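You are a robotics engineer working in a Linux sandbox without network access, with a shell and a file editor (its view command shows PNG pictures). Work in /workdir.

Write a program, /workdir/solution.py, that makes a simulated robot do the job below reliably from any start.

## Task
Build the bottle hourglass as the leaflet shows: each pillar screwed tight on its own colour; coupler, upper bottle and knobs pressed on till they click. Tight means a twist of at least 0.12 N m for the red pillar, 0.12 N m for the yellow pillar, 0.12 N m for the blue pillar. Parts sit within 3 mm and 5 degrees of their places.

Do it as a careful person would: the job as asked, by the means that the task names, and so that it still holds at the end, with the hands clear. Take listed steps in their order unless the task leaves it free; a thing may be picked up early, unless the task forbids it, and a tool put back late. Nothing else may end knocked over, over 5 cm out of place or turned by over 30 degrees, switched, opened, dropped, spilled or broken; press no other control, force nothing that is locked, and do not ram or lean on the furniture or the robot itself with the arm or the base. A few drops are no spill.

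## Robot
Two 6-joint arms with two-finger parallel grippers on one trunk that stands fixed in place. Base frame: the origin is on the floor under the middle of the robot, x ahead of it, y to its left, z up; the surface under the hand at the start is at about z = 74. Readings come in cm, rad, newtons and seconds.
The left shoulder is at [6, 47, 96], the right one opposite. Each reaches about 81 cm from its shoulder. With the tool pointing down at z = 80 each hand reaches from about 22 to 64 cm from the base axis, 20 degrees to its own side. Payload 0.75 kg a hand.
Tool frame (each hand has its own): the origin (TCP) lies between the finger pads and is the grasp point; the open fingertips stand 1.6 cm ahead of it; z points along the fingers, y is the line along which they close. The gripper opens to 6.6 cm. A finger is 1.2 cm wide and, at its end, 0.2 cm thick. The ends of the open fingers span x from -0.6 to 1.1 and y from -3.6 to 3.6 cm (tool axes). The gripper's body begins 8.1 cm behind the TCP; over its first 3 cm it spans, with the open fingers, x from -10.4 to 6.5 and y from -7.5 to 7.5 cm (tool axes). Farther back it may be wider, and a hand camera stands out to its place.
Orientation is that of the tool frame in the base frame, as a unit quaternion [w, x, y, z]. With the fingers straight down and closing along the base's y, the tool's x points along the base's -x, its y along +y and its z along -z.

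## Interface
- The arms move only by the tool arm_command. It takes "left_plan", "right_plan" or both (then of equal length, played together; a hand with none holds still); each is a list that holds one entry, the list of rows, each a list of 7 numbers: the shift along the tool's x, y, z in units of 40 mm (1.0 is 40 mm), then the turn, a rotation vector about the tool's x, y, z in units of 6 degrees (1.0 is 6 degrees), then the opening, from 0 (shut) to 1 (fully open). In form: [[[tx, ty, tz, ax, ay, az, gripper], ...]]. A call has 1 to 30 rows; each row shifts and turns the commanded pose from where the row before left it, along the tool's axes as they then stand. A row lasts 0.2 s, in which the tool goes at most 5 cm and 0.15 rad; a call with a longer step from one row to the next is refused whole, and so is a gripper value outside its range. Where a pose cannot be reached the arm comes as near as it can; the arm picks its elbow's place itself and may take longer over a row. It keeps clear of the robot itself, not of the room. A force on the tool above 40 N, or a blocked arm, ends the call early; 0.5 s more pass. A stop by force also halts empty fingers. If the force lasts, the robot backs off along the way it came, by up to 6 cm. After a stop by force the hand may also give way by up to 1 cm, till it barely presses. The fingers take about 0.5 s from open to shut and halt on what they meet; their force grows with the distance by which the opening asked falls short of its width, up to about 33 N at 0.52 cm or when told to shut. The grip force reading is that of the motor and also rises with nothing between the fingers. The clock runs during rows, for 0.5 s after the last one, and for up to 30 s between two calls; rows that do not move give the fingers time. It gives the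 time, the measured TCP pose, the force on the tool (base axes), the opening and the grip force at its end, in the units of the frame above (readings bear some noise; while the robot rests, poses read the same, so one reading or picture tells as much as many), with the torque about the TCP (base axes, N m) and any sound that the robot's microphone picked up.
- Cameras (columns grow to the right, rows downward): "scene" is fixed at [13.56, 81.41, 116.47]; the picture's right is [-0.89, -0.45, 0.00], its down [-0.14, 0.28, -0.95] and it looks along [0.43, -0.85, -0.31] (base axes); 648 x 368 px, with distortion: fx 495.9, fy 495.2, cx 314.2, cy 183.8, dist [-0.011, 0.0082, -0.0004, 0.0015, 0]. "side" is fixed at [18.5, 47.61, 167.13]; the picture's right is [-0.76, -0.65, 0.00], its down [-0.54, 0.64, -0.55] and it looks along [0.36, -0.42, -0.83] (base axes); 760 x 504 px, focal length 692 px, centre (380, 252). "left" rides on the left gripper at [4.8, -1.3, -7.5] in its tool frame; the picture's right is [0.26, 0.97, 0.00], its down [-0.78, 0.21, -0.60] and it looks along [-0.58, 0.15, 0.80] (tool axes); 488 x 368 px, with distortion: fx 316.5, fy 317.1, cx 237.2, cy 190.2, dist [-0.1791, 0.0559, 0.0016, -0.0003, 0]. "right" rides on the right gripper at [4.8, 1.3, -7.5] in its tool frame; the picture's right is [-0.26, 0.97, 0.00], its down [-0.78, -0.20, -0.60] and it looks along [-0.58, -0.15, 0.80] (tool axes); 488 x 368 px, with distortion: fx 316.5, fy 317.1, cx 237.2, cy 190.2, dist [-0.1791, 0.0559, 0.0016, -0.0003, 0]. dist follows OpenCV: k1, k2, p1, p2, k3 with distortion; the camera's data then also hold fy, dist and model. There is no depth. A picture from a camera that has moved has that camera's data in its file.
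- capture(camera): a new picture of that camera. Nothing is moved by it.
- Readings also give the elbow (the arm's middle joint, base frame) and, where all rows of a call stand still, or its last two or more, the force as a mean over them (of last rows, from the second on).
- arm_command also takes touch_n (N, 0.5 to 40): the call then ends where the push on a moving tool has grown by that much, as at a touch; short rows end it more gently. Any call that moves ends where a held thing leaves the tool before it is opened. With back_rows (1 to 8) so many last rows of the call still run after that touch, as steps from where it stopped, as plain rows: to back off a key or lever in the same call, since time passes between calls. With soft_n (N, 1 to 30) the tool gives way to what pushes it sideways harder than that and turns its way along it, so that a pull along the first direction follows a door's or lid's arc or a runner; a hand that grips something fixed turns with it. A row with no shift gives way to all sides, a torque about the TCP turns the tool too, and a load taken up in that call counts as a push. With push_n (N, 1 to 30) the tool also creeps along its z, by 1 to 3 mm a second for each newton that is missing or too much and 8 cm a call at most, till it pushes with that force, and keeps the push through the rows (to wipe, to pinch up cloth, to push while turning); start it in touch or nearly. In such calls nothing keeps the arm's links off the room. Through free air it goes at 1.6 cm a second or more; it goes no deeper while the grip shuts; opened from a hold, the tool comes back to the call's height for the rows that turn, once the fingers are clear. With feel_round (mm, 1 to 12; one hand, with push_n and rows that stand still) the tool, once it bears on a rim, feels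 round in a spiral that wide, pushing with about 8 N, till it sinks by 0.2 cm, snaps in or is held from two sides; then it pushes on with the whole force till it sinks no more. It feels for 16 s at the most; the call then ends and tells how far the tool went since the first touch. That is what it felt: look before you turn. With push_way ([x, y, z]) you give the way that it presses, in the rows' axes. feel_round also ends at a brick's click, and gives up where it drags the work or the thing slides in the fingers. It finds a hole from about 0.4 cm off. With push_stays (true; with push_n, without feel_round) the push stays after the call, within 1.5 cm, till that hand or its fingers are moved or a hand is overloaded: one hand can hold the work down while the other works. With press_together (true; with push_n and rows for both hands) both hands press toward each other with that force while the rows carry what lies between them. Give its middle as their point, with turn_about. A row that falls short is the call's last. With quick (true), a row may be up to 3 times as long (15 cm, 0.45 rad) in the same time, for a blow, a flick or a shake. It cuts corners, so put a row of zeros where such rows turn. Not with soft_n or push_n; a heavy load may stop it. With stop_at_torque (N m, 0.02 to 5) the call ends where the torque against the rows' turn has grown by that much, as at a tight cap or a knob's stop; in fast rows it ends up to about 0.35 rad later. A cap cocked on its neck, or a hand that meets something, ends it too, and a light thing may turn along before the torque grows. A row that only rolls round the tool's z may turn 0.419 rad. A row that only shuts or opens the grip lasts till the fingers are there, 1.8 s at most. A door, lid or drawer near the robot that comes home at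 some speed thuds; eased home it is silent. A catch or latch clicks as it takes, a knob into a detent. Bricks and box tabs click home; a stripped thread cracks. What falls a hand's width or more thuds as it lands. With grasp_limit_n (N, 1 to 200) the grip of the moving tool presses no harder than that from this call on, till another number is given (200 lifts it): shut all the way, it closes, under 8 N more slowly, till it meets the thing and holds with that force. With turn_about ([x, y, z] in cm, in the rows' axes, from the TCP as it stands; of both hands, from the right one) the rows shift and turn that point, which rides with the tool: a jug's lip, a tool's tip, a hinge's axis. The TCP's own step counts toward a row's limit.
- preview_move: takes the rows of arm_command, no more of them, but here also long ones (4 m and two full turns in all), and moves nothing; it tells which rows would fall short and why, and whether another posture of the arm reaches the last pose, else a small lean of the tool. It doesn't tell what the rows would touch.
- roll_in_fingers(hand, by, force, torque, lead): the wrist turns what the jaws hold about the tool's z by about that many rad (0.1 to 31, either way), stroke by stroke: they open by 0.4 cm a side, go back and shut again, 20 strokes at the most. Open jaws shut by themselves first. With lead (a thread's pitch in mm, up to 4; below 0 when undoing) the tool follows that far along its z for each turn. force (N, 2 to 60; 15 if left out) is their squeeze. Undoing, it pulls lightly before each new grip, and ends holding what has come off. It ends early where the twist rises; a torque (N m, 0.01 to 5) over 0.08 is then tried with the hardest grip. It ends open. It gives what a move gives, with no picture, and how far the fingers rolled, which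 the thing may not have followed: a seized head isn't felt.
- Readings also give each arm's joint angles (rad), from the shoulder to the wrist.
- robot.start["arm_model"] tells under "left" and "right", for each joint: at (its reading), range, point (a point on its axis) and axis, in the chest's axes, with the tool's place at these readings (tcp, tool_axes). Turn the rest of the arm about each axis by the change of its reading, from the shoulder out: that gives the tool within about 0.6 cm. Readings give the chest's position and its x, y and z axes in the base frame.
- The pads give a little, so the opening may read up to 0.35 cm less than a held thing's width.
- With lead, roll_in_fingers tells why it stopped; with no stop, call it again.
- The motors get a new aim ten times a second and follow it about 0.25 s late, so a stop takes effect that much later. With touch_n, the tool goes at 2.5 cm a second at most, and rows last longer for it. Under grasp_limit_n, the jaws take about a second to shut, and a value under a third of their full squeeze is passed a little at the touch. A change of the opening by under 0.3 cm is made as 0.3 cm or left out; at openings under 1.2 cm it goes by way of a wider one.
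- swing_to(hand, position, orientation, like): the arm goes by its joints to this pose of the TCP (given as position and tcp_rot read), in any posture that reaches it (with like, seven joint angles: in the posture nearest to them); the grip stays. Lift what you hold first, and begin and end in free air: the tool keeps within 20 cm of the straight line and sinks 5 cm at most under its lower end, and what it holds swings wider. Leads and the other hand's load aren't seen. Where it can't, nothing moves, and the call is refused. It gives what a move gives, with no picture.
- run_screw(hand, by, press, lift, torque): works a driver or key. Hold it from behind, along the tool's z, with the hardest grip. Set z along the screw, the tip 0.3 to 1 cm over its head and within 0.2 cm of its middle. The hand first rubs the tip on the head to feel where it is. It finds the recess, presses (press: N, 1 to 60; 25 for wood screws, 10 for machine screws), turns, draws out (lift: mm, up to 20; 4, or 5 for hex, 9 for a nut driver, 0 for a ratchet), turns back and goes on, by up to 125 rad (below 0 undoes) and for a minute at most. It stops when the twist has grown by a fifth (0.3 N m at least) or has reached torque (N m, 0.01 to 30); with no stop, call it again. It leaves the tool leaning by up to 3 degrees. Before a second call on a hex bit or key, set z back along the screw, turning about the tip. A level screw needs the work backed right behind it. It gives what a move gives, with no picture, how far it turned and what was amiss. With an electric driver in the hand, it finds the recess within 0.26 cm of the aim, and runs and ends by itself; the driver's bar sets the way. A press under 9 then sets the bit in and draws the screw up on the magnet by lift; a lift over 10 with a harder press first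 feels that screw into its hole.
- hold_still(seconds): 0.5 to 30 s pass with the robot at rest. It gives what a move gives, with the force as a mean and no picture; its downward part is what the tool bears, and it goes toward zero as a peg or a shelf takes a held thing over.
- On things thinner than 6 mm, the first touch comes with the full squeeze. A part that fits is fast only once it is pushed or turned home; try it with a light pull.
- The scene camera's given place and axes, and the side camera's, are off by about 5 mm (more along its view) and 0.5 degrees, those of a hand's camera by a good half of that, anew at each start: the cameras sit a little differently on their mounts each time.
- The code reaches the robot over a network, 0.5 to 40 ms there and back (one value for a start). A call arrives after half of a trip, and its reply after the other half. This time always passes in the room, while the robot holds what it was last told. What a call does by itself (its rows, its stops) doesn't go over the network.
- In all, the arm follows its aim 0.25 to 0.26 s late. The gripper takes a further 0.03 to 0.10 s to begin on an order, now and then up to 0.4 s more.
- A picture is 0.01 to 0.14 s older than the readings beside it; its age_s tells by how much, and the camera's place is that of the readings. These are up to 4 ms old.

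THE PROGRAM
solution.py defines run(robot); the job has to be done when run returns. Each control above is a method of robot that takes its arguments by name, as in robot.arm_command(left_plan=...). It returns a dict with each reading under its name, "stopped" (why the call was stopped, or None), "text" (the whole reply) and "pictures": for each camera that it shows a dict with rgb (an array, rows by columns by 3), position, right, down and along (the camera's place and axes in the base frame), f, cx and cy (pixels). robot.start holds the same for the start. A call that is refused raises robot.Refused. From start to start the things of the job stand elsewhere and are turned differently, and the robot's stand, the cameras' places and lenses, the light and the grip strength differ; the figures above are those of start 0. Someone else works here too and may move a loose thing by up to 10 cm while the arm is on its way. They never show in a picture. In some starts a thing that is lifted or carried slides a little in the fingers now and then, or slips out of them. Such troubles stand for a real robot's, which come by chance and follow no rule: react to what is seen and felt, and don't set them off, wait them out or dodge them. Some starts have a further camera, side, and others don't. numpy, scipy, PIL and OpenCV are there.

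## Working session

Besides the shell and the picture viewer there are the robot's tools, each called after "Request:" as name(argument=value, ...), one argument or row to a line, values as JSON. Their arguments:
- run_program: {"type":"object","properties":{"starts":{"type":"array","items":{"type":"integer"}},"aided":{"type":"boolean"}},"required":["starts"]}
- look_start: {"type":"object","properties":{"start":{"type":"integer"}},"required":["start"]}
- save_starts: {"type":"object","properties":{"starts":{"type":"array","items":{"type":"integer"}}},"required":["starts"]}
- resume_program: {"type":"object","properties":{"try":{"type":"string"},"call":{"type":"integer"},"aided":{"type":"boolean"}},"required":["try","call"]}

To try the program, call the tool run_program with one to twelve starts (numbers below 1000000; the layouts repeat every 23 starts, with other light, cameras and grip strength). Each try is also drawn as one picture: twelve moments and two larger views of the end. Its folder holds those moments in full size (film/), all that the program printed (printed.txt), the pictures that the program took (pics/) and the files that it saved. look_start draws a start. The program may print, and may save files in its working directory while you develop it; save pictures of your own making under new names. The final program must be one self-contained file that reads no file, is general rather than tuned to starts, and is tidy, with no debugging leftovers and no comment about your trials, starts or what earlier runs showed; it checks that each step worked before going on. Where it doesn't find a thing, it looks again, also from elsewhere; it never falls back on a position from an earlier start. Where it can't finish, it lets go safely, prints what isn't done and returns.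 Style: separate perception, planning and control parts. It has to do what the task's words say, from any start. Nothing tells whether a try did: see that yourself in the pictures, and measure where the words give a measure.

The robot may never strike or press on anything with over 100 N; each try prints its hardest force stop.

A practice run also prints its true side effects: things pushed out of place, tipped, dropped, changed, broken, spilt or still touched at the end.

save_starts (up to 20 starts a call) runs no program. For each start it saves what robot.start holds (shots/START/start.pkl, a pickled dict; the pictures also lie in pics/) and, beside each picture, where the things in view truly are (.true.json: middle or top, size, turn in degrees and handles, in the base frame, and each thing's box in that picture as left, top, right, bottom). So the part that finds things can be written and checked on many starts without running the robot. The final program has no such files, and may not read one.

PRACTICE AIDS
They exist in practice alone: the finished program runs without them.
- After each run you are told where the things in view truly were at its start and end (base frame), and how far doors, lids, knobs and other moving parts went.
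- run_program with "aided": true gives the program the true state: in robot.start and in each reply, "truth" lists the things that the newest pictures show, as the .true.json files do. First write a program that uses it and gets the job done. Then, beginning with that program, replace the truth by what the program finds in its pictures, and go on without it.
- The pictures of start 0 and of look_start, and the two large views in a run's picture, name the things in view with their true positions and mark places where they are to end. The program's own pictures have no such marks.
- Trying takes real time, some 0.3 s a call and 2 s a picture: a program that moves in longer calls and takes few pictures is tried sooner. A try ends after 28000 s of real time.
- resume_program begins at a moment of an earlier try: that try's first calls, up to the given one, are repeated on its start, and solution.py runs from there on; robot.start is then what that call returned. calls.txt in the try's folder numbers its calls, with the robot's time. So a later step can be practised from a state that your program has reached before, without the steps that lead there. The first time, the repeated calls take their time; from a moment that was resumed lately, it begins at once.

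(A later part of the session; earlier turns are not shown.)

```bash
cd /workdir; cat src/00_head* src/10_* src/20_* src/25_*
```

```text
"""Builds the bottle hourglass of the leaflet with two soft-jointed arms and their hand cameras.

Lengths are in cm and angles in rad. A pose is a 4 x 4 matrix in the base frame. The file has
five parts: geometry, models of the parts and the arms, perception, planning and control; the
steps of the leaflet come last.
"""
import copy
import functools
import itertools
from dataclasses import dataclass, field

import cv2
import numpy as np
from scipy.linalg import block_diag
from scipy.ndimage import minimum_filter, uniform_filter1d
from scipy.spatial import ConvexHull, KDTree
from scipy.spatial.transform import Rotation


# ======================================================================================
# Geometry
# ======================================================================================

UP = np.array([0.0, 0.0, 1.0])
DEG = np.pi / 180


def unit(v):
    v = np.asarray(v, float)
    return v / (np.linalg.norm(v, axis=-1, keepdims=True) + 1e-12)


def turn(rotation_vector):
    return cv2.Rodrigues(np.asarray(rotation_vector, float))[0]


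def turn_vector(matrix):
    return Rotation.from_matrix(matrix).as_rotvec()


def about_y(angle):
    c, s = np.cos(angle), np.sin(angle)
    return np.array([[c, 0, s], [0, 1, 0], [-s, 0, c]])


def about_z(angle):
    c, s = np.cos(angle), np.sin(angle)
    return np.array([[c, -s, 0], [s, c, 0], [0, 0, 1]])


def make_pose(position=(0, 0, 0), rotation=np.eye(3)):
    pose = np.eye(4)
    pose[:3, :3], pose[:3, 3] = rotation, position
    return pose


def small_pose(change):
    """The pose of a shift and a rotation vector, six numbers."""
    return make_pose(change[:3], turn(change[3:6]))


def inverse(pose):
    return make_pose(-pose[:3, :3].T @ pose[:3, 3], pose[:3, :3].T)


def transform(pose, points):
    return np.asarray(points, float) @ pose[:3, :3].T + pose[:3, 3]


def shifted(pose, shift):
    return make_pose(pose[:3, 3] + shift, pose[:3, :3])


def nudged(pose, change):
    """Shifts a pose and turns it about its own origin, both along the outer axes."""
    return make_pose(pose[:3, 3] + change[:3], turn(change[3:6]) @ pose[:3, :3])


def difference(pose, reference):
    """The change that nudges the reference onto the pose."""
    return np.r_[pose[:3, 3] - reference[:3, 3], turn_vector(pose[:3, :3] @ reference[:3, :3].T)]


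def turned_about(pose, point, rotation):
    return make_pose(point + rotation @ (pose[:3, 3] - point), rotation @ pose[:3, :3])


def aligning(source, target):
    """The least rotation that takes one unit vector to another."""
    axis = np.cross(source, target)
    if np.linalg.norm(axis) < 1e-6 and source @ target < 0:
        return turn(np.pi * unit(np.cross(source, [0.6, 0.8, 0.1])))
    return turn(unit(axis) * np.arctan2(np.linalg.norm(axis), source @ target))


def heading(vector):
    return np.arctan2(vector[1], vector[0])


def level(angle):
    return np.array([np.cos(angle), np.sin(angle), 0.0])


def wrapped(angle, period=2 * np.pi):
    return (angle + period / 2) % period - period / 2


def tilt_of(pose):
    return np.arccos(np.clip(pose[2, 2], -1, 1))


def leaning(azimuth, pitch):
    """The turn of a hand that points along an azimuth, pitched down, with its camera below."""
    return about_z(azimuth) @ about_y(np.pi / 2 + pitch)



# ======================================================================================
# Models
# ======================================================================================

LEFT, RIGHT = 1, -1
TABLE = 74.0
TRAY_FLOOR = 74.6
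PILLAR_CIRCLE = 5.6
PILLAR_COLOURS = ("red", "yellow", "blue")


def along_polyline(corners, spacing):
    """Points about evenly spread along a chain of corners."""
    corners = np.asarray(corners, float)
    return np.vstack([np.linspace(a, b, int(np.linalg.norm(b - a) / spacing) + 1, endpoint=False)
                      for a, b in zip(corners, corners[1:])] + [corners[-1:]])


def circle(radius, count, centre=(0, 0)):
    angles = np.arange(count) * 2 * np.pi / count
    return np.c_[np.cos(angles), np.sin(angles)] * radius + centre


def rectangle(x0, x1, y0, y1):
    return np.array([(x0, y0), (x1, y0), (x1, y1), (x0, y1)], float)


def at_height(points, height):
    return np.c_[points, np.full(len(points), height)]


class Outline:
    """The signed distance to polygons in a plane, read from a table."""

    CELL = 0.03

    def __init__(self, *polygons):
        self.low, self.high = polygons[0].min(0) - 1.5, polygons[0].max(0) + 1.5
        mask = np.zeros(((self.high - self.low) / self.CELL + 2).astype(int)[::-1], np.uint8)
        cv2.fillPoly(mask, [np.round((p - self.low) / self.CELL).astype(np.int32) for p in polygons], 1)
        self.table = self.CELL * (cv2.distanceTransform(1 - mask, cv2.DIST_L2, 0)
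                                  - cv2.distanceTransform(mask, cv2.DIST_L2, 0))

    def distance(self, u, v):
        near_u, near_v = np.clip(u, self.low[0], self.high[0]), np.clip(v, self.low[1], self.high[1])
        rows, columns = (near_v - self.low[1]) / self.CELL + 0.5, (near_u - self.low[0]) / self.CELL + 0.5
        return self.table[rows.astype(int), columns.astype(int)] + np.hypot(u - near_u, v - near_v)


class Convex:
    """The convex hull of some corners."""

    def __init__(self, corners, spacing=None):
        self.points = corners = np.asarray(corners, float)
        self.looks, self.clear, self.middle = [self], False, corners.mean(0)
        hull = ConvexHull(corners)
        self.planes = np.unique(hull.equations.round(4), axis=0)
        if spacing:
            shares = np.array([(a, b, 24 - a - b) for a in range(25) for b in range(25 - a)]) / 24
            dense = np.vstack([shares @ corners[face] for face in hull.simplices])
            kept = np.unique(np.round(dense / spacing), axis=0, return_index=True)[1]
            self.points = np.vstack([corners, dense[kept]])

    def distance(self, points):
        return (points @ self.planes[:, :3].T + self.planes[:, 3]).max(-1)


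def box(xs, ys, zs, spacing=None):
    return Convex(list(itertools.product(xs, ys, zs)), spacing)


class Lathe:
    """A turned shape. Its profile lists radius, height and the material from there to the next."""

    symmetry = 48

    def __init__(self, *profile, showing=()):
        self.profile = np.array([corner[:2] for corner in profile], float)
        self.materials = [corner[2] for corner in profile]
        self.radius, self.height = self.profile.max(0)
        self.middle = UP * self.height / 2
        self.looks, self.clear = [self, *showing], "glass" in self.materials
        self.outline = Outline(np.vstack([self.profile, self.profile[:1], self.profile[:1] * [-1, 1],
                                          self.profile[::-1] * [-1, 1], self.profile[:1] * [-1, 1]]))
        self.points = np.vstack([at_height(circle(r, int(r * 7) + 4), z)
                                 for r, z in along_polyline(self.profile, 1.0)])

    def distance(self, points):
        return self.outline.distance(np.hypot(points[..., 0], points[..., 1]), points[..., 2])


class Plate:
    """A flat shape with round holes, each as radius and centre, and round spots of other materials."""

    def __init__(self, corners, height, material, symmetry=1, holes=(), spots=(), showing=()):
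        self.corners, self.height, self.material, self.symmetry = corners, height, material, symmetry
        self.holes, self.spots, self.looks, self.clear = list(holes), list(spots), [self, *showing], False
        self.radius, self.middle = np.linalg.norm(corners, axis=1).max(), UP * height / 2
        self.outline = Outline(corners, *[circle(r, 24, centre) for r, centre in holes])
        rim = along_polyline(np.vstack([corners, corners[:1]]), 1.0)
        self.points = np.vstack([at_height(rim, 0), at_height(rim, height)])

    def distance(self, points):
        across = self.outline.distance(points[..., 0], points[..., 1])
        return np.maximum(across, np.abs(points[..., 2] - self.height / 2) - self.height / 2)


def tube(outer, inner, height, material, base=0.0):
    return Lathe((inner, base, material), (outer, base, material), (outer, height, material), (inner, height, material))


def flipped(profile):
    """The profile of a turned shape that stands on its head."""
    height = max(z for _, z, _ in profile)
    return [(r, height - z, below[2]) for (r, z, _), below in zip(profile, profile[-1:] + profile[:-1])][::-1]


def pillar_shape(colour):
    return Lathe((0, 0, "brass"), (0.28, 0, "brass"), (0.38, 0.87, "wood"), (0.89, 0.87, "wood"),
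                 (0.89, 1.68, "wood"), (0.61, 2.25, "wood"), (0.69, 4.25, colour), (0.7, 6.87, "wood"),
                 (0.72, 10, "wood"), (0.64, 15.05, "wood"), (1.13, 16.03, colour), (1.13, 18.5, "wood"),
                 (0.8, 19.07, "wood"), (0.8, 19.89, "wood"), (0.38, 19.89, "brass"), (0.38, 22.62, "brass"),
                 (0, 22.7, "brass"))


def yoke_shape():
    half = np.array([(0.94, 1.63), (1.25, 1.43), (2.4, 1.1), (6.2, 1.1), (6.8, 0.55)])
    arm = at_height(np.vstack([half * [1, -1], half[:0:-1]]), 0)
    corners = np.vstack([arm @ about_z(k * 120 * DEG).T for k in range(3)])[:, :2]
    return Plate(corners, 1.0, "wood", 3, [(0.75, (0, 0))] + [(0.43, centre) for centre in PILLAR_SPOTS])


PILLAR_SPOTS = circle(PILLAR_CIRCLE, 3)
FOOT = Plate(circle(7.8, 90), 2.2, "wood", 1, [(0.7, (0, 0))] + [(0.38, centre) for centre in PILLAR_SPOTS],
             [(1.455, centre, colour) for centre, colour in zip(PILLAR_SPOTS, PILLAR_COLOURS)])
PILLARS = {colour: pillar_shape(colour) for colour in PILLAR_COLOURS}
YOKE = yoke_shape()
CUP_PROFILE = [(0, 0, "beech"), (0.55, 0, "beech"), (0.67, 0.12, "beech"), (0.67, 0.85, "cork"), (2.68, 0.85, "cork"),
               (2.68, 2.29, "cork"), (2.26, 2.29, "cork"), (2.26, 1.29, "cork"), (0, 1.29, "cork")]
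BOTTLE_PROFILE = [(0, 0, "glass"), (1.95, 0, "glass"), (2.19, 0.25, "glass"), (2.19, 5.16, "glass"), (1.8, 6.1, "glass"),
                  (1.27, 6.8, "glass"), (0.92, 7.25, "glass"), (0.92, 9, "glass"), (0, 9, "glass")]
LOWER_CUP, UPPER_CUP = Lathe(*CUP_PROFILE), Lathe(*flipped(CUP_PROFILE))
SAND_BOTTLE = Lathe(*BOTTLE_PROFILE, showing=[tube(1.93, 0, 4.18, "sand", 0.6)])
EMPTY_BOTTLE = Lathe(*flipped(BOTTLE_PROFILE), showing=[tube(2.25, 2.19, 5.0, "tape", 4.3)])
COUPLER = Lathe((0, 1.4, "brass"), (0.97, 1.4, "black"), (0.97, 0, "black"), (1.27, 0, "black"), (1.39, 0.12, "black"),
                (1.39, 2.19, "brass"), (1.39, 2.61, "black"), (1.39, 2.88, "black"), (1.27, 3.0, "black"),
                (0.97, 3.0, "black"), (0.97, 1.6, "brass"), (0, 1.6, "brass"))
CAGE = tube(3.5, 0, 23.5, "air")
COLLAR = tube(0.96, 0.48, 0.8, "brass")
KNOB = Lathe((0, 1.2, "hole"), (0.42, 1.2, "hole"), (0.42, 0, "beech"), (0.63, 0, "beech"), (0.77, 0.08, "beech"),
             (1.01, 0.5, "beech"), (1.09, 1.0, "beech"), (1.01, 1.5, "beech"), (0.77, 1.93, "beech"),
             (0.42, 2.21, "beech"), (0, 2.31, "beech"))


@dataclass(eq=False)
class Body:
    """A shape with its pose, as far as it is known."""

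    name: str
    shape: object
    pose: np.ndarray = None

    @property
    def middle(self):
        return transform(self.pose, self.shape.middle)


def tray_fittings(pegs, sockets):
    """The floor, back wall, rims, pegs and sockets of a tray, as bodies placed in its frame."""
    walls = [box((14.5, 15), (-13, 13), (0, 4.2)), box((-15, -14.6), (-13, 13), (0, 1.1)),
             box((-15, 15), (-13, -12.6), (0, 1.1)), box((-15, 15), (12.6, 13), (0, 1.1))]
    stands = [(tube(0.32, 0, 0.6, "grey"), spot) for spot in pegs] + sockets
    return ([Body("tray floor", box((-15, 15), (-13, 13), (0, 0.6), 1.2), np.eye(4))]
            + [Body("tray wall", shape, np.eye(4)) for shape in walls]
            + [Body("stand", shape, make_pose([*spot, 0.6])) for shape, spot in stands])


TRAY = Plate(rectangle(-15, 15, -13, 13), 1.1, "grey", showing=[Plate(rectangle(14.5, 15, -13, 13), 4.2, "grey")])
TRAY_FITTINGS = {
    LEFT: tray_fittings(itertools.product((-12, -6.7), (1, 5.2, 9.4)),
                        [(tube(1.55, 1.05, 2.5, "grey"), (9.3, y)) for y in (-8, 0, 8)]),
    RIGHT: tray_fittings([], [(tube(1.8, 1.0, 1.5, "grey"), (8, -7)), (tube(1.8, 0.75, 0.9, "grey"), (-10, 7.5))])}
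ROOM = [Body("robot platform", box((-40, 18), (-70, 70), (0, 84)), np.eye(4)),
        Body("leaflet", box((73.5, 100), (-70, 70), (0, 103)), np.eye(4))]


class Gripper:
    """The hull of a hand in its tool frame: convex pieces, and points on them with their padding."""

    FINGER = ((1.47, -0.12, 0.85, 0.0, 0.2), (-3.6, -1.9, 1.85, 0.44, 2.25),
              (-5.1, -2.58, 2.7, 0.57, 2.5), (-6.0, -1.85, 1.9, 0.65, 2.3), (-7.5, -1.85, 1.85, 0.0, 2.3))

    def __init__(self, side):
        self.side = side
        levels = [np.array([(x, y, z) for x in (x0, x1) for y in (y0, y1)]) for z, x0, x1, y0, y1 in self.FINGER]
        stretches = (np.vstack(levels[:2]), 0.5), (np.vstack(levels[1:4]), 0.8), (np.vstack(levels[3:]), 1.3)
        self.fingers = [(Convex(corners * [1, way, 1], spacing), way)
                        for corners, spacing in stretches for way in (1, -1)]
        self.housing = [box((-1.65, 1.65), (-7.6, 7.6), (-9.9, -7.5), 1.6),
                        box((1.6, 6.35), (-1.3 * side - 1, -1.3 * side + 1), (-10.5, -7.2), 1.3),
                        box((-10.5, -4), (-2.3, 2.3), (-14.2, -9.2), 1.6),
                        box((-3.8, 2.9), (-3, 3), (-22, -8.7), 3)]

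    def pieces(self, opening):
        """The convex pieces, each with its place in the tool frame."""
        return ([(shape, np.array([0, way * opening / 2, 0])) for shape, way in self.fingers]
                + [(shape, np.zeros(3)) for shape in self.housing])

    def cloud(self, opening):
        pieces = self.pieces(opening)
        padding = [np.full(len(shape.points), 0.2 * (shape in self.housing)) for shape, _ in pieces]
        return np.vstack([shape.points + place for shape, place in pieces]), np.concatenate(padding)

class ArmModel:
    """Kinematics of one arm, as its motors read it and as it truly stands.

    The true hand differs from the reading by an offset in each joint and a slight lean of the
    shoulder; the camera sits a little off its given place. These errors are calibrated.
    """

    ERROR_SPREAD = np.r_[np.array([1.2, 0.7, 0.7, 3, 3, 3]) * DEG,
                         [0.15] * 3, [0.3 * DEG] * 3, [0.3] * 3, [0.3 * DEG] * 3]
    ELBOW_STRAIGHT = 0.28
    LINK = box((-4, 4), (-4, 4), (-3, 32))

    def __init__(self, name, start):
        model = start["arm_model"][name]
        real = [0, 1, 3, 4, 5, 6]
        points, at = np.array(model["point"]), np.array(model["at"])
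        self.name = name
        self.side = 1 if name == "left" else -1
        self.shoulder = points[1] + start["chest position"]
        self.limits = np.array(model["range"])[real].T
        self.upper = np.linalg.norm(points[3] - points[1])
        self.fore = np.linalg.norm(points[5] - points[3])
        self.hand = np.linalg.norm(model["tcp"] - points[5])
        outward = level(-self.side * at[0])
        self.crank = np.arctan2((points[3] - points[1]) @ outward, points[3][2] - points[1][2]) - at[1]
        self.mount = inverse(self.read_pose(at[real])) @ camera_pose(start["pictures"][name])
        self.errors = np.zeros(18)
        self.gripper = Gripper(self.side)

    def chain(self, q):
        """The joints' axes, the elbow, the wrist and the tool's pose."""
        waist = about_z(-self.side * q[0])
        elbow = self.shoulder + waist @ about_y(q[1] + self.crank)[:, 2] * self.upper
        forearm = waist @ about_y(q[1] + q[2])
        wrist = elbow + forearm[:, 2] * self.fore
        rolled = forearm @ about_z(-self.side * q[3])
        tool = rolled @ about_y(q[4]) @ about_z(-self.side * q[5])
        axes = np.array([-self.side * UP, waist[:, 1], waist[:, 1], -self.side * forearm[:, 2],
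                         rolled[:, 1], -self.side * tool[:, 2]])
        return axes, elbow, wrist, make_pose(wrist + tool[:, 2] * self.hand, tool)

    def read_pose(self, q):
        return self.chain(q)[3]

    def jacobian(self, q):
        axes, elbow, wrist, tool = self.chain(q)
        pivots = np.array([self.shoulder, self.shoulder, elbow, wrist, wrist, wrist])
        return np.c_[np.cross(axes, tool[:3, 3] - pivots), axes].T

    def stand(self, errors):
        return make_pose(self.shoulder) @ small_pose(errors[6:12]) @ make_pose(-self.shoulder)

    def true_pose(self, q, errors=None):
        errors = self.errors if errors is None else errors
        return self.stand(errors) @ self.read_pose(q + errors[:6])

    def true_mount(self, errors=None):
        return self.mount @ small_pose((self.errors if errors is None else errors)[12:])

    def true_camera(self, q, given, errors=None):
        """Where the camera truly is, from the place that comes with its picture."""
        errors = self.errors if errors is None else errors
        return self.true_pose(q, errors) @ inverse(self.read_pose(q)) @ given @ small_pose(errors[12:])

    def readings_for(self, pose):
        """The two sets of joint readings, elbow up, at which the motors read this pose."""
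        reach = pose[:3, 3] - pose[:3, 2] * self.hand - self.shoulder
        span, a, b = np.linalg.norm(reach), self.upper, self.fore
        if not 15 < span < a + b - 0.01:
            return []
        azimuth, slope = heading(reach), np.arctan2(np.hypot(*reach[:2]), reach[2])
        upper = slope - np.arccos((a * a + span * span - b * b) / (2 * a * span)) - self.crank
        fore = slope + np.arccos((b * b + span * span - a * a) / (2 * b * span))
        wrist = (about_z(azimuth) @ about_y(fore)).T @ pose[:3, :3]
        return [np.array([-self.side * azimuth, upper, fore - upper,
                          -self.side * np.arctan2(sign * wrist[1, 2], sign * wrist[0, 2]),
                          sign * np.arccos(np.clip(wrist[2, 2], -1, 1)),
                          -self.side * np.arctan2(sign * wrist[2, 1], -sign * wrist[2, 0])]) for sign in (1, -1)]

    def nearest_reading(self, pose, like):
        return min(self.readings_for(pose), key=lambda q: np.abs(q - like).sum(), default=like)

    def postures(self, pose):
        """The joint readings, well within their ranges, at which the true hand has this pose."""
        found = [q - self.errors[:6] for q in self.readings_for(inverse(self.stand(self.errors)) @ pose)]
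        return [q for q in found if q[2] - self.crank > self.ELBOW_STRAIGHT
                and np.all(q > self.limits[0] + 0.06) and np.all(q < self.limits[1] - 0.06)]

    def nearest_posture(self, pose, like):
        return min(self.postures(pose), key=lambda q: np.abs(q - like).sum(), default=None)

    def trace(self, q, poses, spacing=1.5):
        """The postures along straight lines from q through poses; None marks where they break off."""
        start = self.true_pose(q)
        for pose in poses:
            change = difference(pose, start)
            count = int(max(np.linalg.norm(change[:3]), 20 * np.linalg.norm(change[3:])) / spacing) + 1
            for part in np.arange(1, count + 1) / count:
                last, q = q, self.nearest_posture(nudged(start, change * part), q)
                if q is None or np.abs(q - last).max() > 0.3 * spacing:
                    yield None
                    return
                yield q
            start = pose

    def line(self, q, poses):
        found = list(self.trace(q, poses))
        return None if found[-1] is None else found

    def strain(self, q):
        """How ill a posture suits fine work: a straight wrist or elbow, or a twisted forearm."""
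        return (4 * max(0.0, 0.35 - abs(q[4])) + 2 * max(0.0, 0.55 - q[2] + self.crank)
                + 0.1 * abs(q[3]) + 0.5 * max(0.0, abs(q[3]) - 1.9) + 0.5 * max(0.0, abs(q[4]) - 1.3))

    def links(self, q):
        """The poses of the upper arm, the forearm and the tool, each with z along it."""
        _, elbow, wrist, tool = self.chain(q + self.errors[:6])
        waist = about_z(-self.side * (q[0] + self.errors[0]))
        stand = self.stand(self.errors)
        return (stand @ make_pose(self.shoulder, waist @ about_y(q[1] + self.crank)),
                stand @ make_pose(elbow, waist @ about_y(q[1] + q[2])), stand @ tool)

    def bodies(self, q, opening):
        upper, forearm, tool = self.links(q)
        return ([Body("finger" if shape not in self.gripper.housing else "hand", shape, tool @ make_pose(place))
                 for shape, place in self.gripper.pieces(opening)]
                + [Body("arm", self.LINK, upper), Body("arm", self.LINK, forearm)])

    def gravity_torques(self, q):
        """The torque of the arm's weight about each joint, N m."""
        axes, elbow, wrist, tool = self.chain(q)
        hand, forearm, upper = 6.0 * tool[:3, 2], 1.3 * (wrist - elbow), 2.0 * (elbow - self.shoulder)
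        levers = np.array([hand * 0, hand + forearm + upper, hand + forearm, hand, hand, hand])
        return 0.098 * np.sum(axes * np.cross(levers, -UP), axis=1)


def camera_pose(picture):
    u, _, vt = np.linalg.svd(np.c_[picture["right"], picture["down"], picture["along"]])
    return make_pose(picture["position"], u @ vt)
```

```bash
cd /workdir; cat src/28_* src/30_* src/35_*
```

```text
# Each material's colours, from pale to deep, as log(red / green) and log(blue / green), and their scatter.
COLOURS = {"red": ((0.5, -0.05), (1.6, -0.45), 0.18), "yellow": ((0.04, -0.35), (0.33, -1.95), 0.14),
           "blue": ((-0.03, 0.3), (-0.35, 0.8), 0.16), "wood": ((0.14, -0.1), (0.55, -0.5), 0.11),
           "brass": ((0.03, -0.22), (0.35, -1.4), 0.11), "cork": ((0.21, -0.33), (0.48, -0.85), 0.09),
           "sand": ((0.38, -0.35), (0.75, -1.7), 0.14), "beech": ((0.11, -0.28), (0.33, -0.5), 0.08),
           "black": ((0.0, 0.0), (0.06, -0.1), 0.1), "grey": ((0.0, 0.02), (0.04, -0.04), 0.08),
           "tape": ((0.05, -0.07), (0.17, -0.24), 0.07)}
# By how much, at least, the log of the brightness lies under that of the picture as a whole.
DARKNESS = {"black": 0.15}
DULL = ("wood", "black", "glass")


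# ======================================================================================
# Perception
# ======================================================================================

@dataclass
class Edges:
    """Points on the edges of a shape, each with a second point along its edge and a third on its face."""

    points: np.ndarray
    ahead: np.ndarray
    inside: np.ndarray
    materials: np.ndarray

    @staticmethod
    def of(points, along, inward, material):
        return Edges(points, points + 0.02 * unit(along), points + 0.02 * unit(inward), np.full(len(points), material))

    @staticmethod
    def joined(pieces):
        return Edges(*[np.concatenate(column) for column in zip(*[vars(p).values() for p in pieces])])

    def where(self, kept):
        return Edges(*[column[kept] for column in vars(self).values()])

    def moved(self, pose):
        return Edges(transform(pose, self.points), transform(pose, self.ahead), transform(pose, self.inside), self.materials)


def lathe_edges(shape, eye, spacing):
    """The rims, paint borders and side contours of a turned shape, as seen from an eye in its frame."""
    corners, pieces = shape.profile, []
    steps = np.roll(corners, -1, axis=0) - corners
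    normals = unit(steps[:, ::-1] * [1, -1])
    for k, (radius, height) in enumerate(corners):
        material, before = shape.materials[k], shape.materials[k - 1]
        if radius > 0:
            outward = at_height(circle(1, int(2 * np.pi * radius / spacing) + 6), 0)
            points, along = outward * radius + height * UP, np.cross(UP, outward)
            seen = [np.sum((eye - points) * (outward * r + z * UP), axis=1) > 0 for r, z in normals[[k - 1, k]]]
            bend = normals[k - 1] @ steps[k] / np.linalg.norm(steps[k])
            marked = seen[0] & seen[1] & (material != before or normals[k - 1] @ normals[k] < 0.7)
            faces = (before, -steps[k - 1]), (material, steps[k])
            for side, (face, (r, z)) in enumerate(faces):
                kept = seen[side] & ~seen[1 - side] & (bend < 0) | marked & (side == (before in DULL))
                pieces.append(Edges.of(points, along, outward * r + z * UP, face).where(kept))
        if normals[k, 0] > 0.2:
            count = int(np.linalg.norm(steps[k]) / spacing) + 1
            r, z = (corners[k] + np.outer((np.arange(count) + 0.5) / count, steps[k])).T
            cosine = (r - normals[k, 1] / normals[k, 0] * (eye[2] - z)) / max(np.hypot(*eye[:2]), 1e-6)
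            for way in (1, -1):
                angles = heading(eye) + way * np.arccos(np.clip(cosine, -1, 1))
                outward = np.c_[np.cos(angles), np.sin(angles), 0 * angles]
                pieces.append(Edges.of(outward * r[:, None] + np.outer(z, UP), outward * steps[k, 0] + steps[k, 1] * UP,
                                       -outward * normals[k, 0] - normals[k, 1] * UP, material).where(abs(cosine) < 0.97))
    return Edges.joined(pieces)


def plate_edges(shape, eye, spacing):
    """The outline of a plate and the holes and paint spots on the face that an eye in its frame sees."""
    near, far = (shape.height, 0) if eye[2] > shape.height / 2 else (0, shape.height)
    rim = along_polyline(np.vstack([shape.corners, shape.corners[:1]]), 1.5 * spacing)
    middles, along = (rim[1:] + rim[:-1]) / 2, at_height(np.diff(rim, axis=0), 0)
    inward = np.cross(UP, along)
    facing = np.sum((eye - at_height(middles, far)) * inward, axis=1) < 0
    pieces = [Edges.of(at_height(middles, near), along, inward, shape.material),
              Edges.of(at_height(middles, far), along, 0 * along + (near - far) * UP, shape.material).where(facing)]
    for radius, centre, material in [(*hole, "hole") for hole in shape.holes] + shape.spots:
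        outward = at_height(circle(1, int(2 * np.pi * radius / spacing) + 6), 0)
        pieces.append(Edges.of(outward * radius + [*centre, near], np.cross(UP, outward), -outward, material))
    return Edges.joined(pieces)


def hidden(points, eyes, bodies, margin):
    """Which points are hidden from their eyes, found by stepping along the lines of sight."""
    rays = eyes - points
    lengths = np.linalg.norm(rays, axis=1)
    rays, covered = rays / lengths[:, None], np.zeros(len(points), bool)
    for body in bodies:
        into = inverse(body.pose)
        starts, ways = transform(into, points), rays @ into[:3, :3].T + 1e-9
        bounds = np.array([body.shape.points.min(0) - 0.3, body.shape.points.max(0) + 0.3])
        crossings = np.sort((bounds[:, None] - starts) / ways, axis=0)
        first, last = np.maximum(crossings[0].max(1), 0.2), np.minimum(crossings[1].min(1), lengths - 2)
        rows = np.flatnonzero((first < last) & ~covered)
        if len(rows):
            travel = np.linspace(first[rows], last[rows], 8 + 2 * int((last - first)[rows].max()))
            distances = body.shape.distance(starts[rows] + travel[..., None] * ways[rows])
            covered[rows] = np.any(distances < np.minimum(margin, 0.25 * travel - 0.1), axis=0)
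    return covered


def colour_likeness(rgb, material):
    """How like a material each pixel's colour is, from 0 to 255."""
    pale, deep, scatter = COLOURS[material]
    red, green, blue = cv2.split(np.log(rgb + 8))
    u, v, (du, dv) = red - green - pale[0], blue - green - pale[1], np.subtract(deep, pale).tolist()
    share = np.clip((u * du + v * dv) / (du * du + dv * dv), 0, 1)
    misfit = ((u - share * du) ** 2 + (v - share * dv) ** 2) / scatter ** 2
    if material in DARKNESS:
        misfit += (np.maximum(green - np.median(green[::8, ::8]) + DARKNESS[material], 0) / 0.25) ** 2
    return (255 * np.exp(-misfit / 2)).astype(np.uint8)


class Picture:
    """A picture with its camera, and the pieces of the robot that may be in the way."""

    def __init__(self, data, arm, q, robot_bodies):
        self.arm, self.q, self.given, self.robot_bodies = arm, q, camera_pose(data), robot_bodies
        self.camera, self.maps = arm.true_camera(q, self.given), {}
        self.focal = np.array([data["f"], data.get("fy", data["f"])])
        self.centre = np.array([data["cx"], data["cy"]])
        self.distortion = np.array(data.get("dist", np.zeros(5)), float)
        self.size = np.array(data["rgb"].shape[1::-1])
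        self.rgb = cv2.GaussianBlur(data["rgb"].astype(np.float32), (0, 0), 0.7)
        dx, dy = [cv2.Sobel(self.rgb, cv2.CV_32F, *order, scale=1 / 8) for order in ((1, 0), (0, 1))]
        self.slopes = np.dstack([(dx * dx).sum(2), 2 * (dx * dy).sum(2), (dy * dy).sum(2)])

    def project(self, points, camera=None):
        """Pixels of points; those far out of view come to lie outside the picture."""
        seen = transform(inverse(self.camera if camera is None else camera), points)
        flat = np.clip(seen[..., :2] / np.maximum(seen[..., 2:], 0.01), -1.4, 1.4)
        k1, k2, p1, p2, k3 = self.distortion
        x, y = flat[..., 0], flat[..., 1]
        r = x * x + y * y
        skew = np.stack([2 * p1 * x * y + p2 * (r + 2 * x * x), p1 * (r + 2 * y * y) + 2 * p2 * x * y], axis=-1)
        return (flat * (1 + r * (k1 + r * (k2 + r * k3)))[..., None] + skew) * self.focal + self.centre

    def on_level(self, pixels, height):
        """The points at a height that are seen at these pixels."""
        matrix = np.array([[self.focal[0], 0, self.centre[0]], [0, self.focal[1], self.centre[1]], [0, 0, 1]])
        flat = cv2.undistortPoints(np.asarray(pixels, float).reshape(-1, 1, 2), matrix, self.distortion)[:, 0]
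        rays = at_height(flat, 1) @ self.camera[:3, :3].T
        return self.camera[:3, 3] + rays * (height - self.camera[2, 3]) / np.minimum(rays[:, 2:], -0.01)

    def within(self, pixels, border=3):
        return np.all((pixels > border) & (pixels < self.size - border), axis=-1)

    def shows(self, points, others=()):
        shown = self.within(self.project(points))
        shown[shown] = ~hidden(points[shown], self.camera[:3, 3], [*self.robot_bodies, *others], 0.15)
        return shown

    def outline(self, body, step):
        """The edges that a body turns to the camera, about `step` pixels apart."""
        eye = transform(inverse(body.pose), self.camera[:3, 3])
        spacing = step * np.linalg.norm(self.camera[:3, 3] - body.middle) / self.focal[0]
        edges = Edges.joined([(lathe_edges if isinstance(look, Lathe) else plate_edges)(look, eye, spacing)
                              for look in body.shape.looks]).moved(body.pose)
        return edges.where(~hidden(edges.points, self.camera[:3, 3], opaque([body]), -0.07))

    def edges(self, body, others, step=4.0):
        """The edges of a body that are in view."""
        edges = self.outline(body, step)
        return edges.where(self.shows(edges.points, opaque([other for other in others if other is not body])))

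    def trace(self, edges):
        """The pixels of edges, and their normals in the picture, pointing off their faces."""
        pixels = self.project(edges.points)
        normals = unit(self.project(edges.ahead) - pixels)[:, ::-1] * [1, -1]
        return pixels, normals * np.where(np.sum(normals * (self.project(edges.inside) - pixels), axis=1) > 0, -1, 1)[:, None]

    def fits(self, edges, normals, spots):
        """How well each edge, with its normal, suits the picture at each of a row of pixels."""
        slopes, (x, y) = sample(self.slopes, spots), normals.T[..., None].astype(np.float32)
        across = slopes[..., 0] * (1.7 * x * x - 0.7) + slopes[..., 1] * (1.7 * x * y) + slopes[..., 2] * (1.7 * y * y - 0.7)
        strength = np.sqrt(np.maximum(across, 0))
        return strength / (strength + 5) * self.likeness(edges.materials, spots - 1.5 * normals[:, None])

    def vote(self, edges, reach):
        """The shift in pixels, up to `reach`, at which the edges fit the picture best."""
        pixels, normals = self.trace(edges)
        ticks = np.arange(-int(reach), int(reach) + 1) * 1.0
        shifts = np.stack(np.meshgrid(ticks, ticks), axis=-1).reshape(-1, 2)
        scores = self.fits(edges, normals, pixels[:, None] + shifts).mean(0)
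        return shifts[np.argmax(scores * (1 - 0.15 * np.sum(shifts ** 2, axis=1) / max(reach, 1) ** 2))]

    def likeness(self, materials, spots):
        """How well the colours at some pixels suit the materials, one material for each row of them."""
        found = np.ones(spots.shape[:2], np.float32)
        for material in set(materials) & set(COLOURS):
            found[materials == material] = 0.2 + 0.8 / 255 * sample(self.map(material), spots[materials == material])
        return found

    def map(self, material):
        if material not in self.maps:
            self.maps[material] = colour_likeness(self.rgb, material)
        return self.maps[material]

    def free_view(self):
        """A mask of the pixels that the camera's own fingers leave free."""
        if "free" not in self.maps:
            mask = self.maps["free"] = np.pad(np.ones(self.size[::-1] - 8, np.uint8), 4)
            for body in self.robot_bodies:
                points = transform(body.pose, body.shape.points)
                if body.name == "finger" and np.linalg.norm(body.pose[:3, 3] - self.camera[:3, 3]) < 12:
                    cv2.fillConvexPoly(mask, cv2.convexHull(self.project(points).astype(np.int32)), 0)
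        return self.maps["free"]

    def match(self, edges, reach, shift=(0, 0)):
        """For each edge, the offset along its normal to the step in colour that suits it best, and a weight."""
        pixels, normals = self.trace(edges)
        ticks = np.arange(-np.ceil(reach) - 1, np.ceil(reach) + 1.1, 0.5)
        spots = (pixels + shift)[:, None] + ticks[:, None] * normals[:, None]
        colours = sum(sample(self.rgb, spots + side * normals[:, None, ::-1] * [1, -1], cv2.INTER_CUBIC)
                      for side in (-1, 0, 1)) / 3
        slopes = np.linalg.norm(colours[:, 2:] - colours[:, :-2], axis=2)
        before, slope, after = slopes[:, :-2], slopes[:, 1:-1], slopes[:, 2:]
        weights = ((slope >= before) & (slope > after) & (slope > 2)) * slope / (slope + 6)
        weights *= self.likeness(edges.materials, spots[:, 2:-2] - 1.5 * normals[:, None])
        best = np.arange(len(pixels)), np.argmax(weights * np.exp(-0.7 * (ticks[2:-2] / reach) ** 2), axis=1)
        finer = 0.25 * (before - after)[best] / np.minimum((before - 2 * slope + after)[best], -1e-6)
        return ticks[2:-2][best[1]] + np.clip(finer, -0.3, 0.3) + normals @ shift, weights[best]


def sample(image, spots, interpolation=cv2.INTER_LINEAR):
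    return cv2.remap(image, spots.astype(np.float32), None, interpolation, borderMode=cv2.BORDER_REPLICATE)


def opaque(bodies):
    return [Body(body.name, look, body.pose) for body in bodies for look in body.shape.looks if not look.clear]


STILL = np.full(6, 1e-4)


@dataclass
class Guess:
    """Bodies that move as one, and the spread of their shift and of their turn about a pivot, along some axes."""

    bodies: list
    spread: np.ndarray
    pivot: np.ndarray = None
    axes: np.ndarray = field(default_factory=lambda: np.eye(3))
    support: np.ndarray = None


def share_found(guess):
    """The share of a fitted guess's edges that lie on edges in the pictures; few edges count for less."""
    return guess.support.sum() / (len(guess.support) + 4)


class Fit:
    """Moves guessed bodies, and the cameras a little, till their edges lie on the edges in the pictures."""

    CAMERA_SPREAD = np.array([0.12] * 3 + [0.2 * DEG] * 3)
    BANDS = (3.5, 3.0, 2.5, 2.0, 2.0)
    EDGE_NOISE = 0.5

    def __init__(self, pictures, guesses, others=(), camera_spread=CAMERA_SPREAD):
        self.pictures, self.guesses = pictures, guesses
        self.others = list({*others, *[body for guess in guesses for body in guess.bodies]})
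        self.pivots = [guess.bodies[0].middle if guess.pivot is None else guess.pivot for guess in guesses]
        self.pivots += [picture.camera[:3, 3] for picture in pictures]
        scales = [np.kron(np.eye(2), guess.axes) / guess.spread for guess in guesses]
        cameras = np.broadcast_to(camera_spread, (len(pictures), 6))
        self.prior = block_diag(*[scale @ scale.T for scale in scales], np.diag(cameras.ravel() ** -2))
        self.changes = np.zeros((len(self.pivots), 6))
        self.leeway = [np.linalg.norm(guess.spread[:3]) + 0.2 for guess in guesses]

    def run(self, reach=28):
        """Each guess is first searched for, up to `reach` pixels off; with none it is only refined."""
        for stage, band in list(enumerate(self.BANDS))[0 if reach else 3:]:
            pairs = []
            for (i, guess), (k, picture) in itertools.product(enumerate(self.guesses), enumerate(self.pictures)):
                edges = Edges.joined([picture.edges(body, self.others) for body in guess.bodies])
                if len(edges.points) < 8:
                    continue
                scale = picture.focal[0] / np.linalg.norm(edges.points.mean(0) - picture.camera[:3, 3])
                shift = np.zeros(2) if stage else picture.vote(edges, min(1.3 * self.leeway[i] * scale + 2, reach))
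                pixels, normals = picture.trace(edges)
                offsets, weights = picture.match(edges, band, shift)
                pairs.append([i, k, edges.points, normals, np.sum(pixels * normals, axis=1) + offsets, weights])
            for softness in (band / 2 if stage else 8, band / 2, band / 3):
                misses = self.improve(pairs, softness)
        for i, guess in enumerate(self.guesses):
            fits = [np.minimum(pair[5] / 0.5, 1) / (1 + miss ** 4) for pair, miss in zip(pairs, misses) if pair[0] == i]
            guess.support = np.concatenate(fits + [np.zeros(0)])
        return self

    def improve(self, pairs, softness):
        """One Gauss-Newton step; it gives each edge's miss in pixels."""
        normal, gradient, misses = self.prior.copy(), self.prior @ self.changes.ravel(), []
        for i, k, points, normals, targets, weights in pairs:
            picture, j = self.pictures[k], len(self.guesses) + k
            offsets = np.sum(picture.project(points + 0.01 * np.eye(4, 3)[:, None]) * normals, axis=2)
            slopes, miss = (offsets[:3] - offsets[3]).T / 0.01, offsets[3] - targets
            jacobian = np.zeros((len(points), *self.changes.shape))
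            jacobian[:, i] = np.c_[slopes, np.cross(points - self.pivots[i], slopes)]
            jacobian[:, j] = -np.c_[slopes, np.cross(points - self.pivots[j], slopes)]
            jacobian = jacobian.reshape(len(points), -1)
            weighted = jacobian.T * weights / (1 + (miss / softness) ** 2) ** 2 / self.EDGE_NOISE ** 2
            normal, gradient = normal + weighted @ jacobian, gradient + weighted @ miss
            misses.append(miss)
        self.covariance = np.linalg.inv(normal)
        steps = -(self.covariance @ gradient).reshape(-1, 6)
        motions = [make_pose(pivot) @ small_pose(step) @ make_pose(-pivot) for pivot, step in zip(self.pivots, steps)]
        for guess, motion in zip(self.guesses, motions):
            for body in guess.bodies:
                body.pose = motion @ body.pose
        for picture, motion in zip(self.pictures, motions[len(self.guesses):]):
            picture.camera = motion @ picture.camera
        for pair in pairs:
            pair[2] = transform(motions[pair[0]], pair[2])
        self.changes, self.pivots = self.changes + steps, self.pivots + steps[:, :3]
        return misses


def paint_spots(picture, colour, height):
    """The middles of the patches of a paint that are about as large as a ring on the foot."""
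    hue, saturation, value = cv2.split(cv2.cvtColor(picture.rgb.astype(np.uint8), cv2.COLOR_RGB2HSV))
    mask = {"red": ((hue < 5) | (hue > 168)) & (saturation > 90) & (value > 90),
            "yellow": (hue > 19) & (hue < 36) & (saturation > 100) & (value > 120),
            "blue": (hue > 103) & (hue < 135) & (saturation > 60) & (value > 60)}[colour]
    for contour in cv2.findContours(mask.astype(np.uint8), cv2.RETR_EXTERNAL, cv2.CHAIN_APPROX_NONE)[0]:
        if len(contour) > 15:
            middle, radius = cv2.minEnclosingCircle(picture.on_level(contour, height)[:, :2].astype(np.float32))
            if 1.0 < radius < 2.1:
                yield np.array([*middle, TABLE])


def find_foot(picture, others):
    """The foot's pose as this picture shows it, from any two of its coloured rings, or None."""
    spots = [list(paint_spots(picture, colour, TABLE + FOOT.height)) for colour in PILLAR_COLOURS]
    best, camera = (0.55, None, picture.camera), picture.camera
    for i, j in ((0, 1), (1, 2), (2, 0)):
        side = PILLAR_SPOTS[j] - PILLAR_SPOTS[i]
        for a, b in itertools.product(spots[i], spots[j]):
            if abs(np.linalg.norm(b - a) / np.linalg.norm(side) - 1) < 0.15 and best[0] < 0.8:
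                rotation = about_z(heading(b - a) - heading(side))
                middle = (a + b) / 2 - rotation[:, :2] @ (PILLAR_SPOTS[i] + side / 2)
                foot, picture.camera = Body("foot", FOOT, make_pose(middle, rotation)), camera
                guess = Guess([foot], STILL)
                for _ in range(2):
                    Fit([picture], [guess], others, Calibration.LOOSE).run(reach=3)
                if len(guess.support) > 80 and guess.support.mean() > best[0]:
                    best = guess.support.mean(), foot.pose, picture.camera
    picture.camera = best[2]
    return best[1]


class Calibration:
    """Learns the errors of both arms, and the foot's place, from where the cameras see the foot.

    The foot gets a new place whenever it may have moved.
    """

    LOOSE = np.array([3.0] * 3 + [4 * DEG] * 3)
    NOISE = np.array([0.04] * 3 + [0.08 * DEG] * 3)

    def __init__(self, arms):
        self.arms, self.sightings, self.places = arms, [], []

    @property
    def foot_pose(self):
        return make_pose([*self.places[-1][:2], TABLE], about_z(self.places[-1][2]))

    def new_place(self, pose):
        self.places.append(np.array([*pose[:2, 3], heading(pose[:, 0])]))

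    def add(self, picture, frame, others):
        """Takes in a picture whose camera has been fitted to the frame, the bodies fixed on the foot."""
        guess = Guess(frame, STILL)
        fit = Fit([picture], [guess], others, self.LOOSE).run(reach=0)
        if guess.support.sum() < 60 or guess.support.mean() < 0.5:
            return False
        arm, q, given = picture.arm, picture.q, picture.given
        camera = arm.true_camera(q, given)
        slopes = np.zeros((6, len(self.arms), len(arm.errors)))
        slopes[:, self.arms.index(arm)] = np.transpose([
            difference(arm.true_camera(q, given, arm.errors + 1e-4 * change), camera) / 1e-4
            for change in np.eye(len(arm.errors))])
        weight = np.linalg.inv(fit.covariance[6:, 6:] + np.diag(self.NOISE ** 2))
        self.sightings.append((arm, q, given, inverse(frame[0].pose) @ picture.camera,
                               slopes.reshape(6, -1), weight, len(self.places) - 1))
        for _ in range(4):
            self.improve()
        return True

    def improve(self):
        """One Gauss-Newton step over all sightings, in which those that disagree count little."""
        errors = np.concatenate([arm.errors for arm in self.arms])
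        prior = np.tile(ArmModel.ERROR_SPREAD, len(self.arms)) ** -2
        normal = np.diag(np.r_[prior, np.full(3 * len(self.places), 0.01)])
        gradient, self.surprises = np.r_[prior * errors, np.zeros(3 * len(self.places))], []
        for arm, q, given, seen, slopes, weight, place in self.sightings:
            x, y, yaw = self.places[place]
            measured = make_pose([x, y, TABLE], about_z(yaw)) @ seen
            miss = difference(arm.true_camera(q, given), measured)
            moves = np.zeros((6, len(self.places), 3))
            moves[:, place] = np.c_[np.eye(6, 2), np.r_[np.cross(UP, measured[:3, 3] - [x, y, 0]), UP]]
            jacobian = np.c_[slopes, -moves.reshape(6, -1)]
            self.surprises.append(np.sqrt(miss @ weight @ miss))
            weighted = jacobian.T @ weight / max(1.0, self.surprises[-1] / 4)
            normal, gradient = normal + weighted @ jacobian, gradient + weighted @ miss
        step = -np.linalg.solve(normal, gradient)
        for arm, values in zip(self.arms, np.split(errors + step[:len(errors)], len(self.arms))):
            arm.errors = values
        self.places = list(self.places + step[len(errors):].reshape(-1, 3))
```

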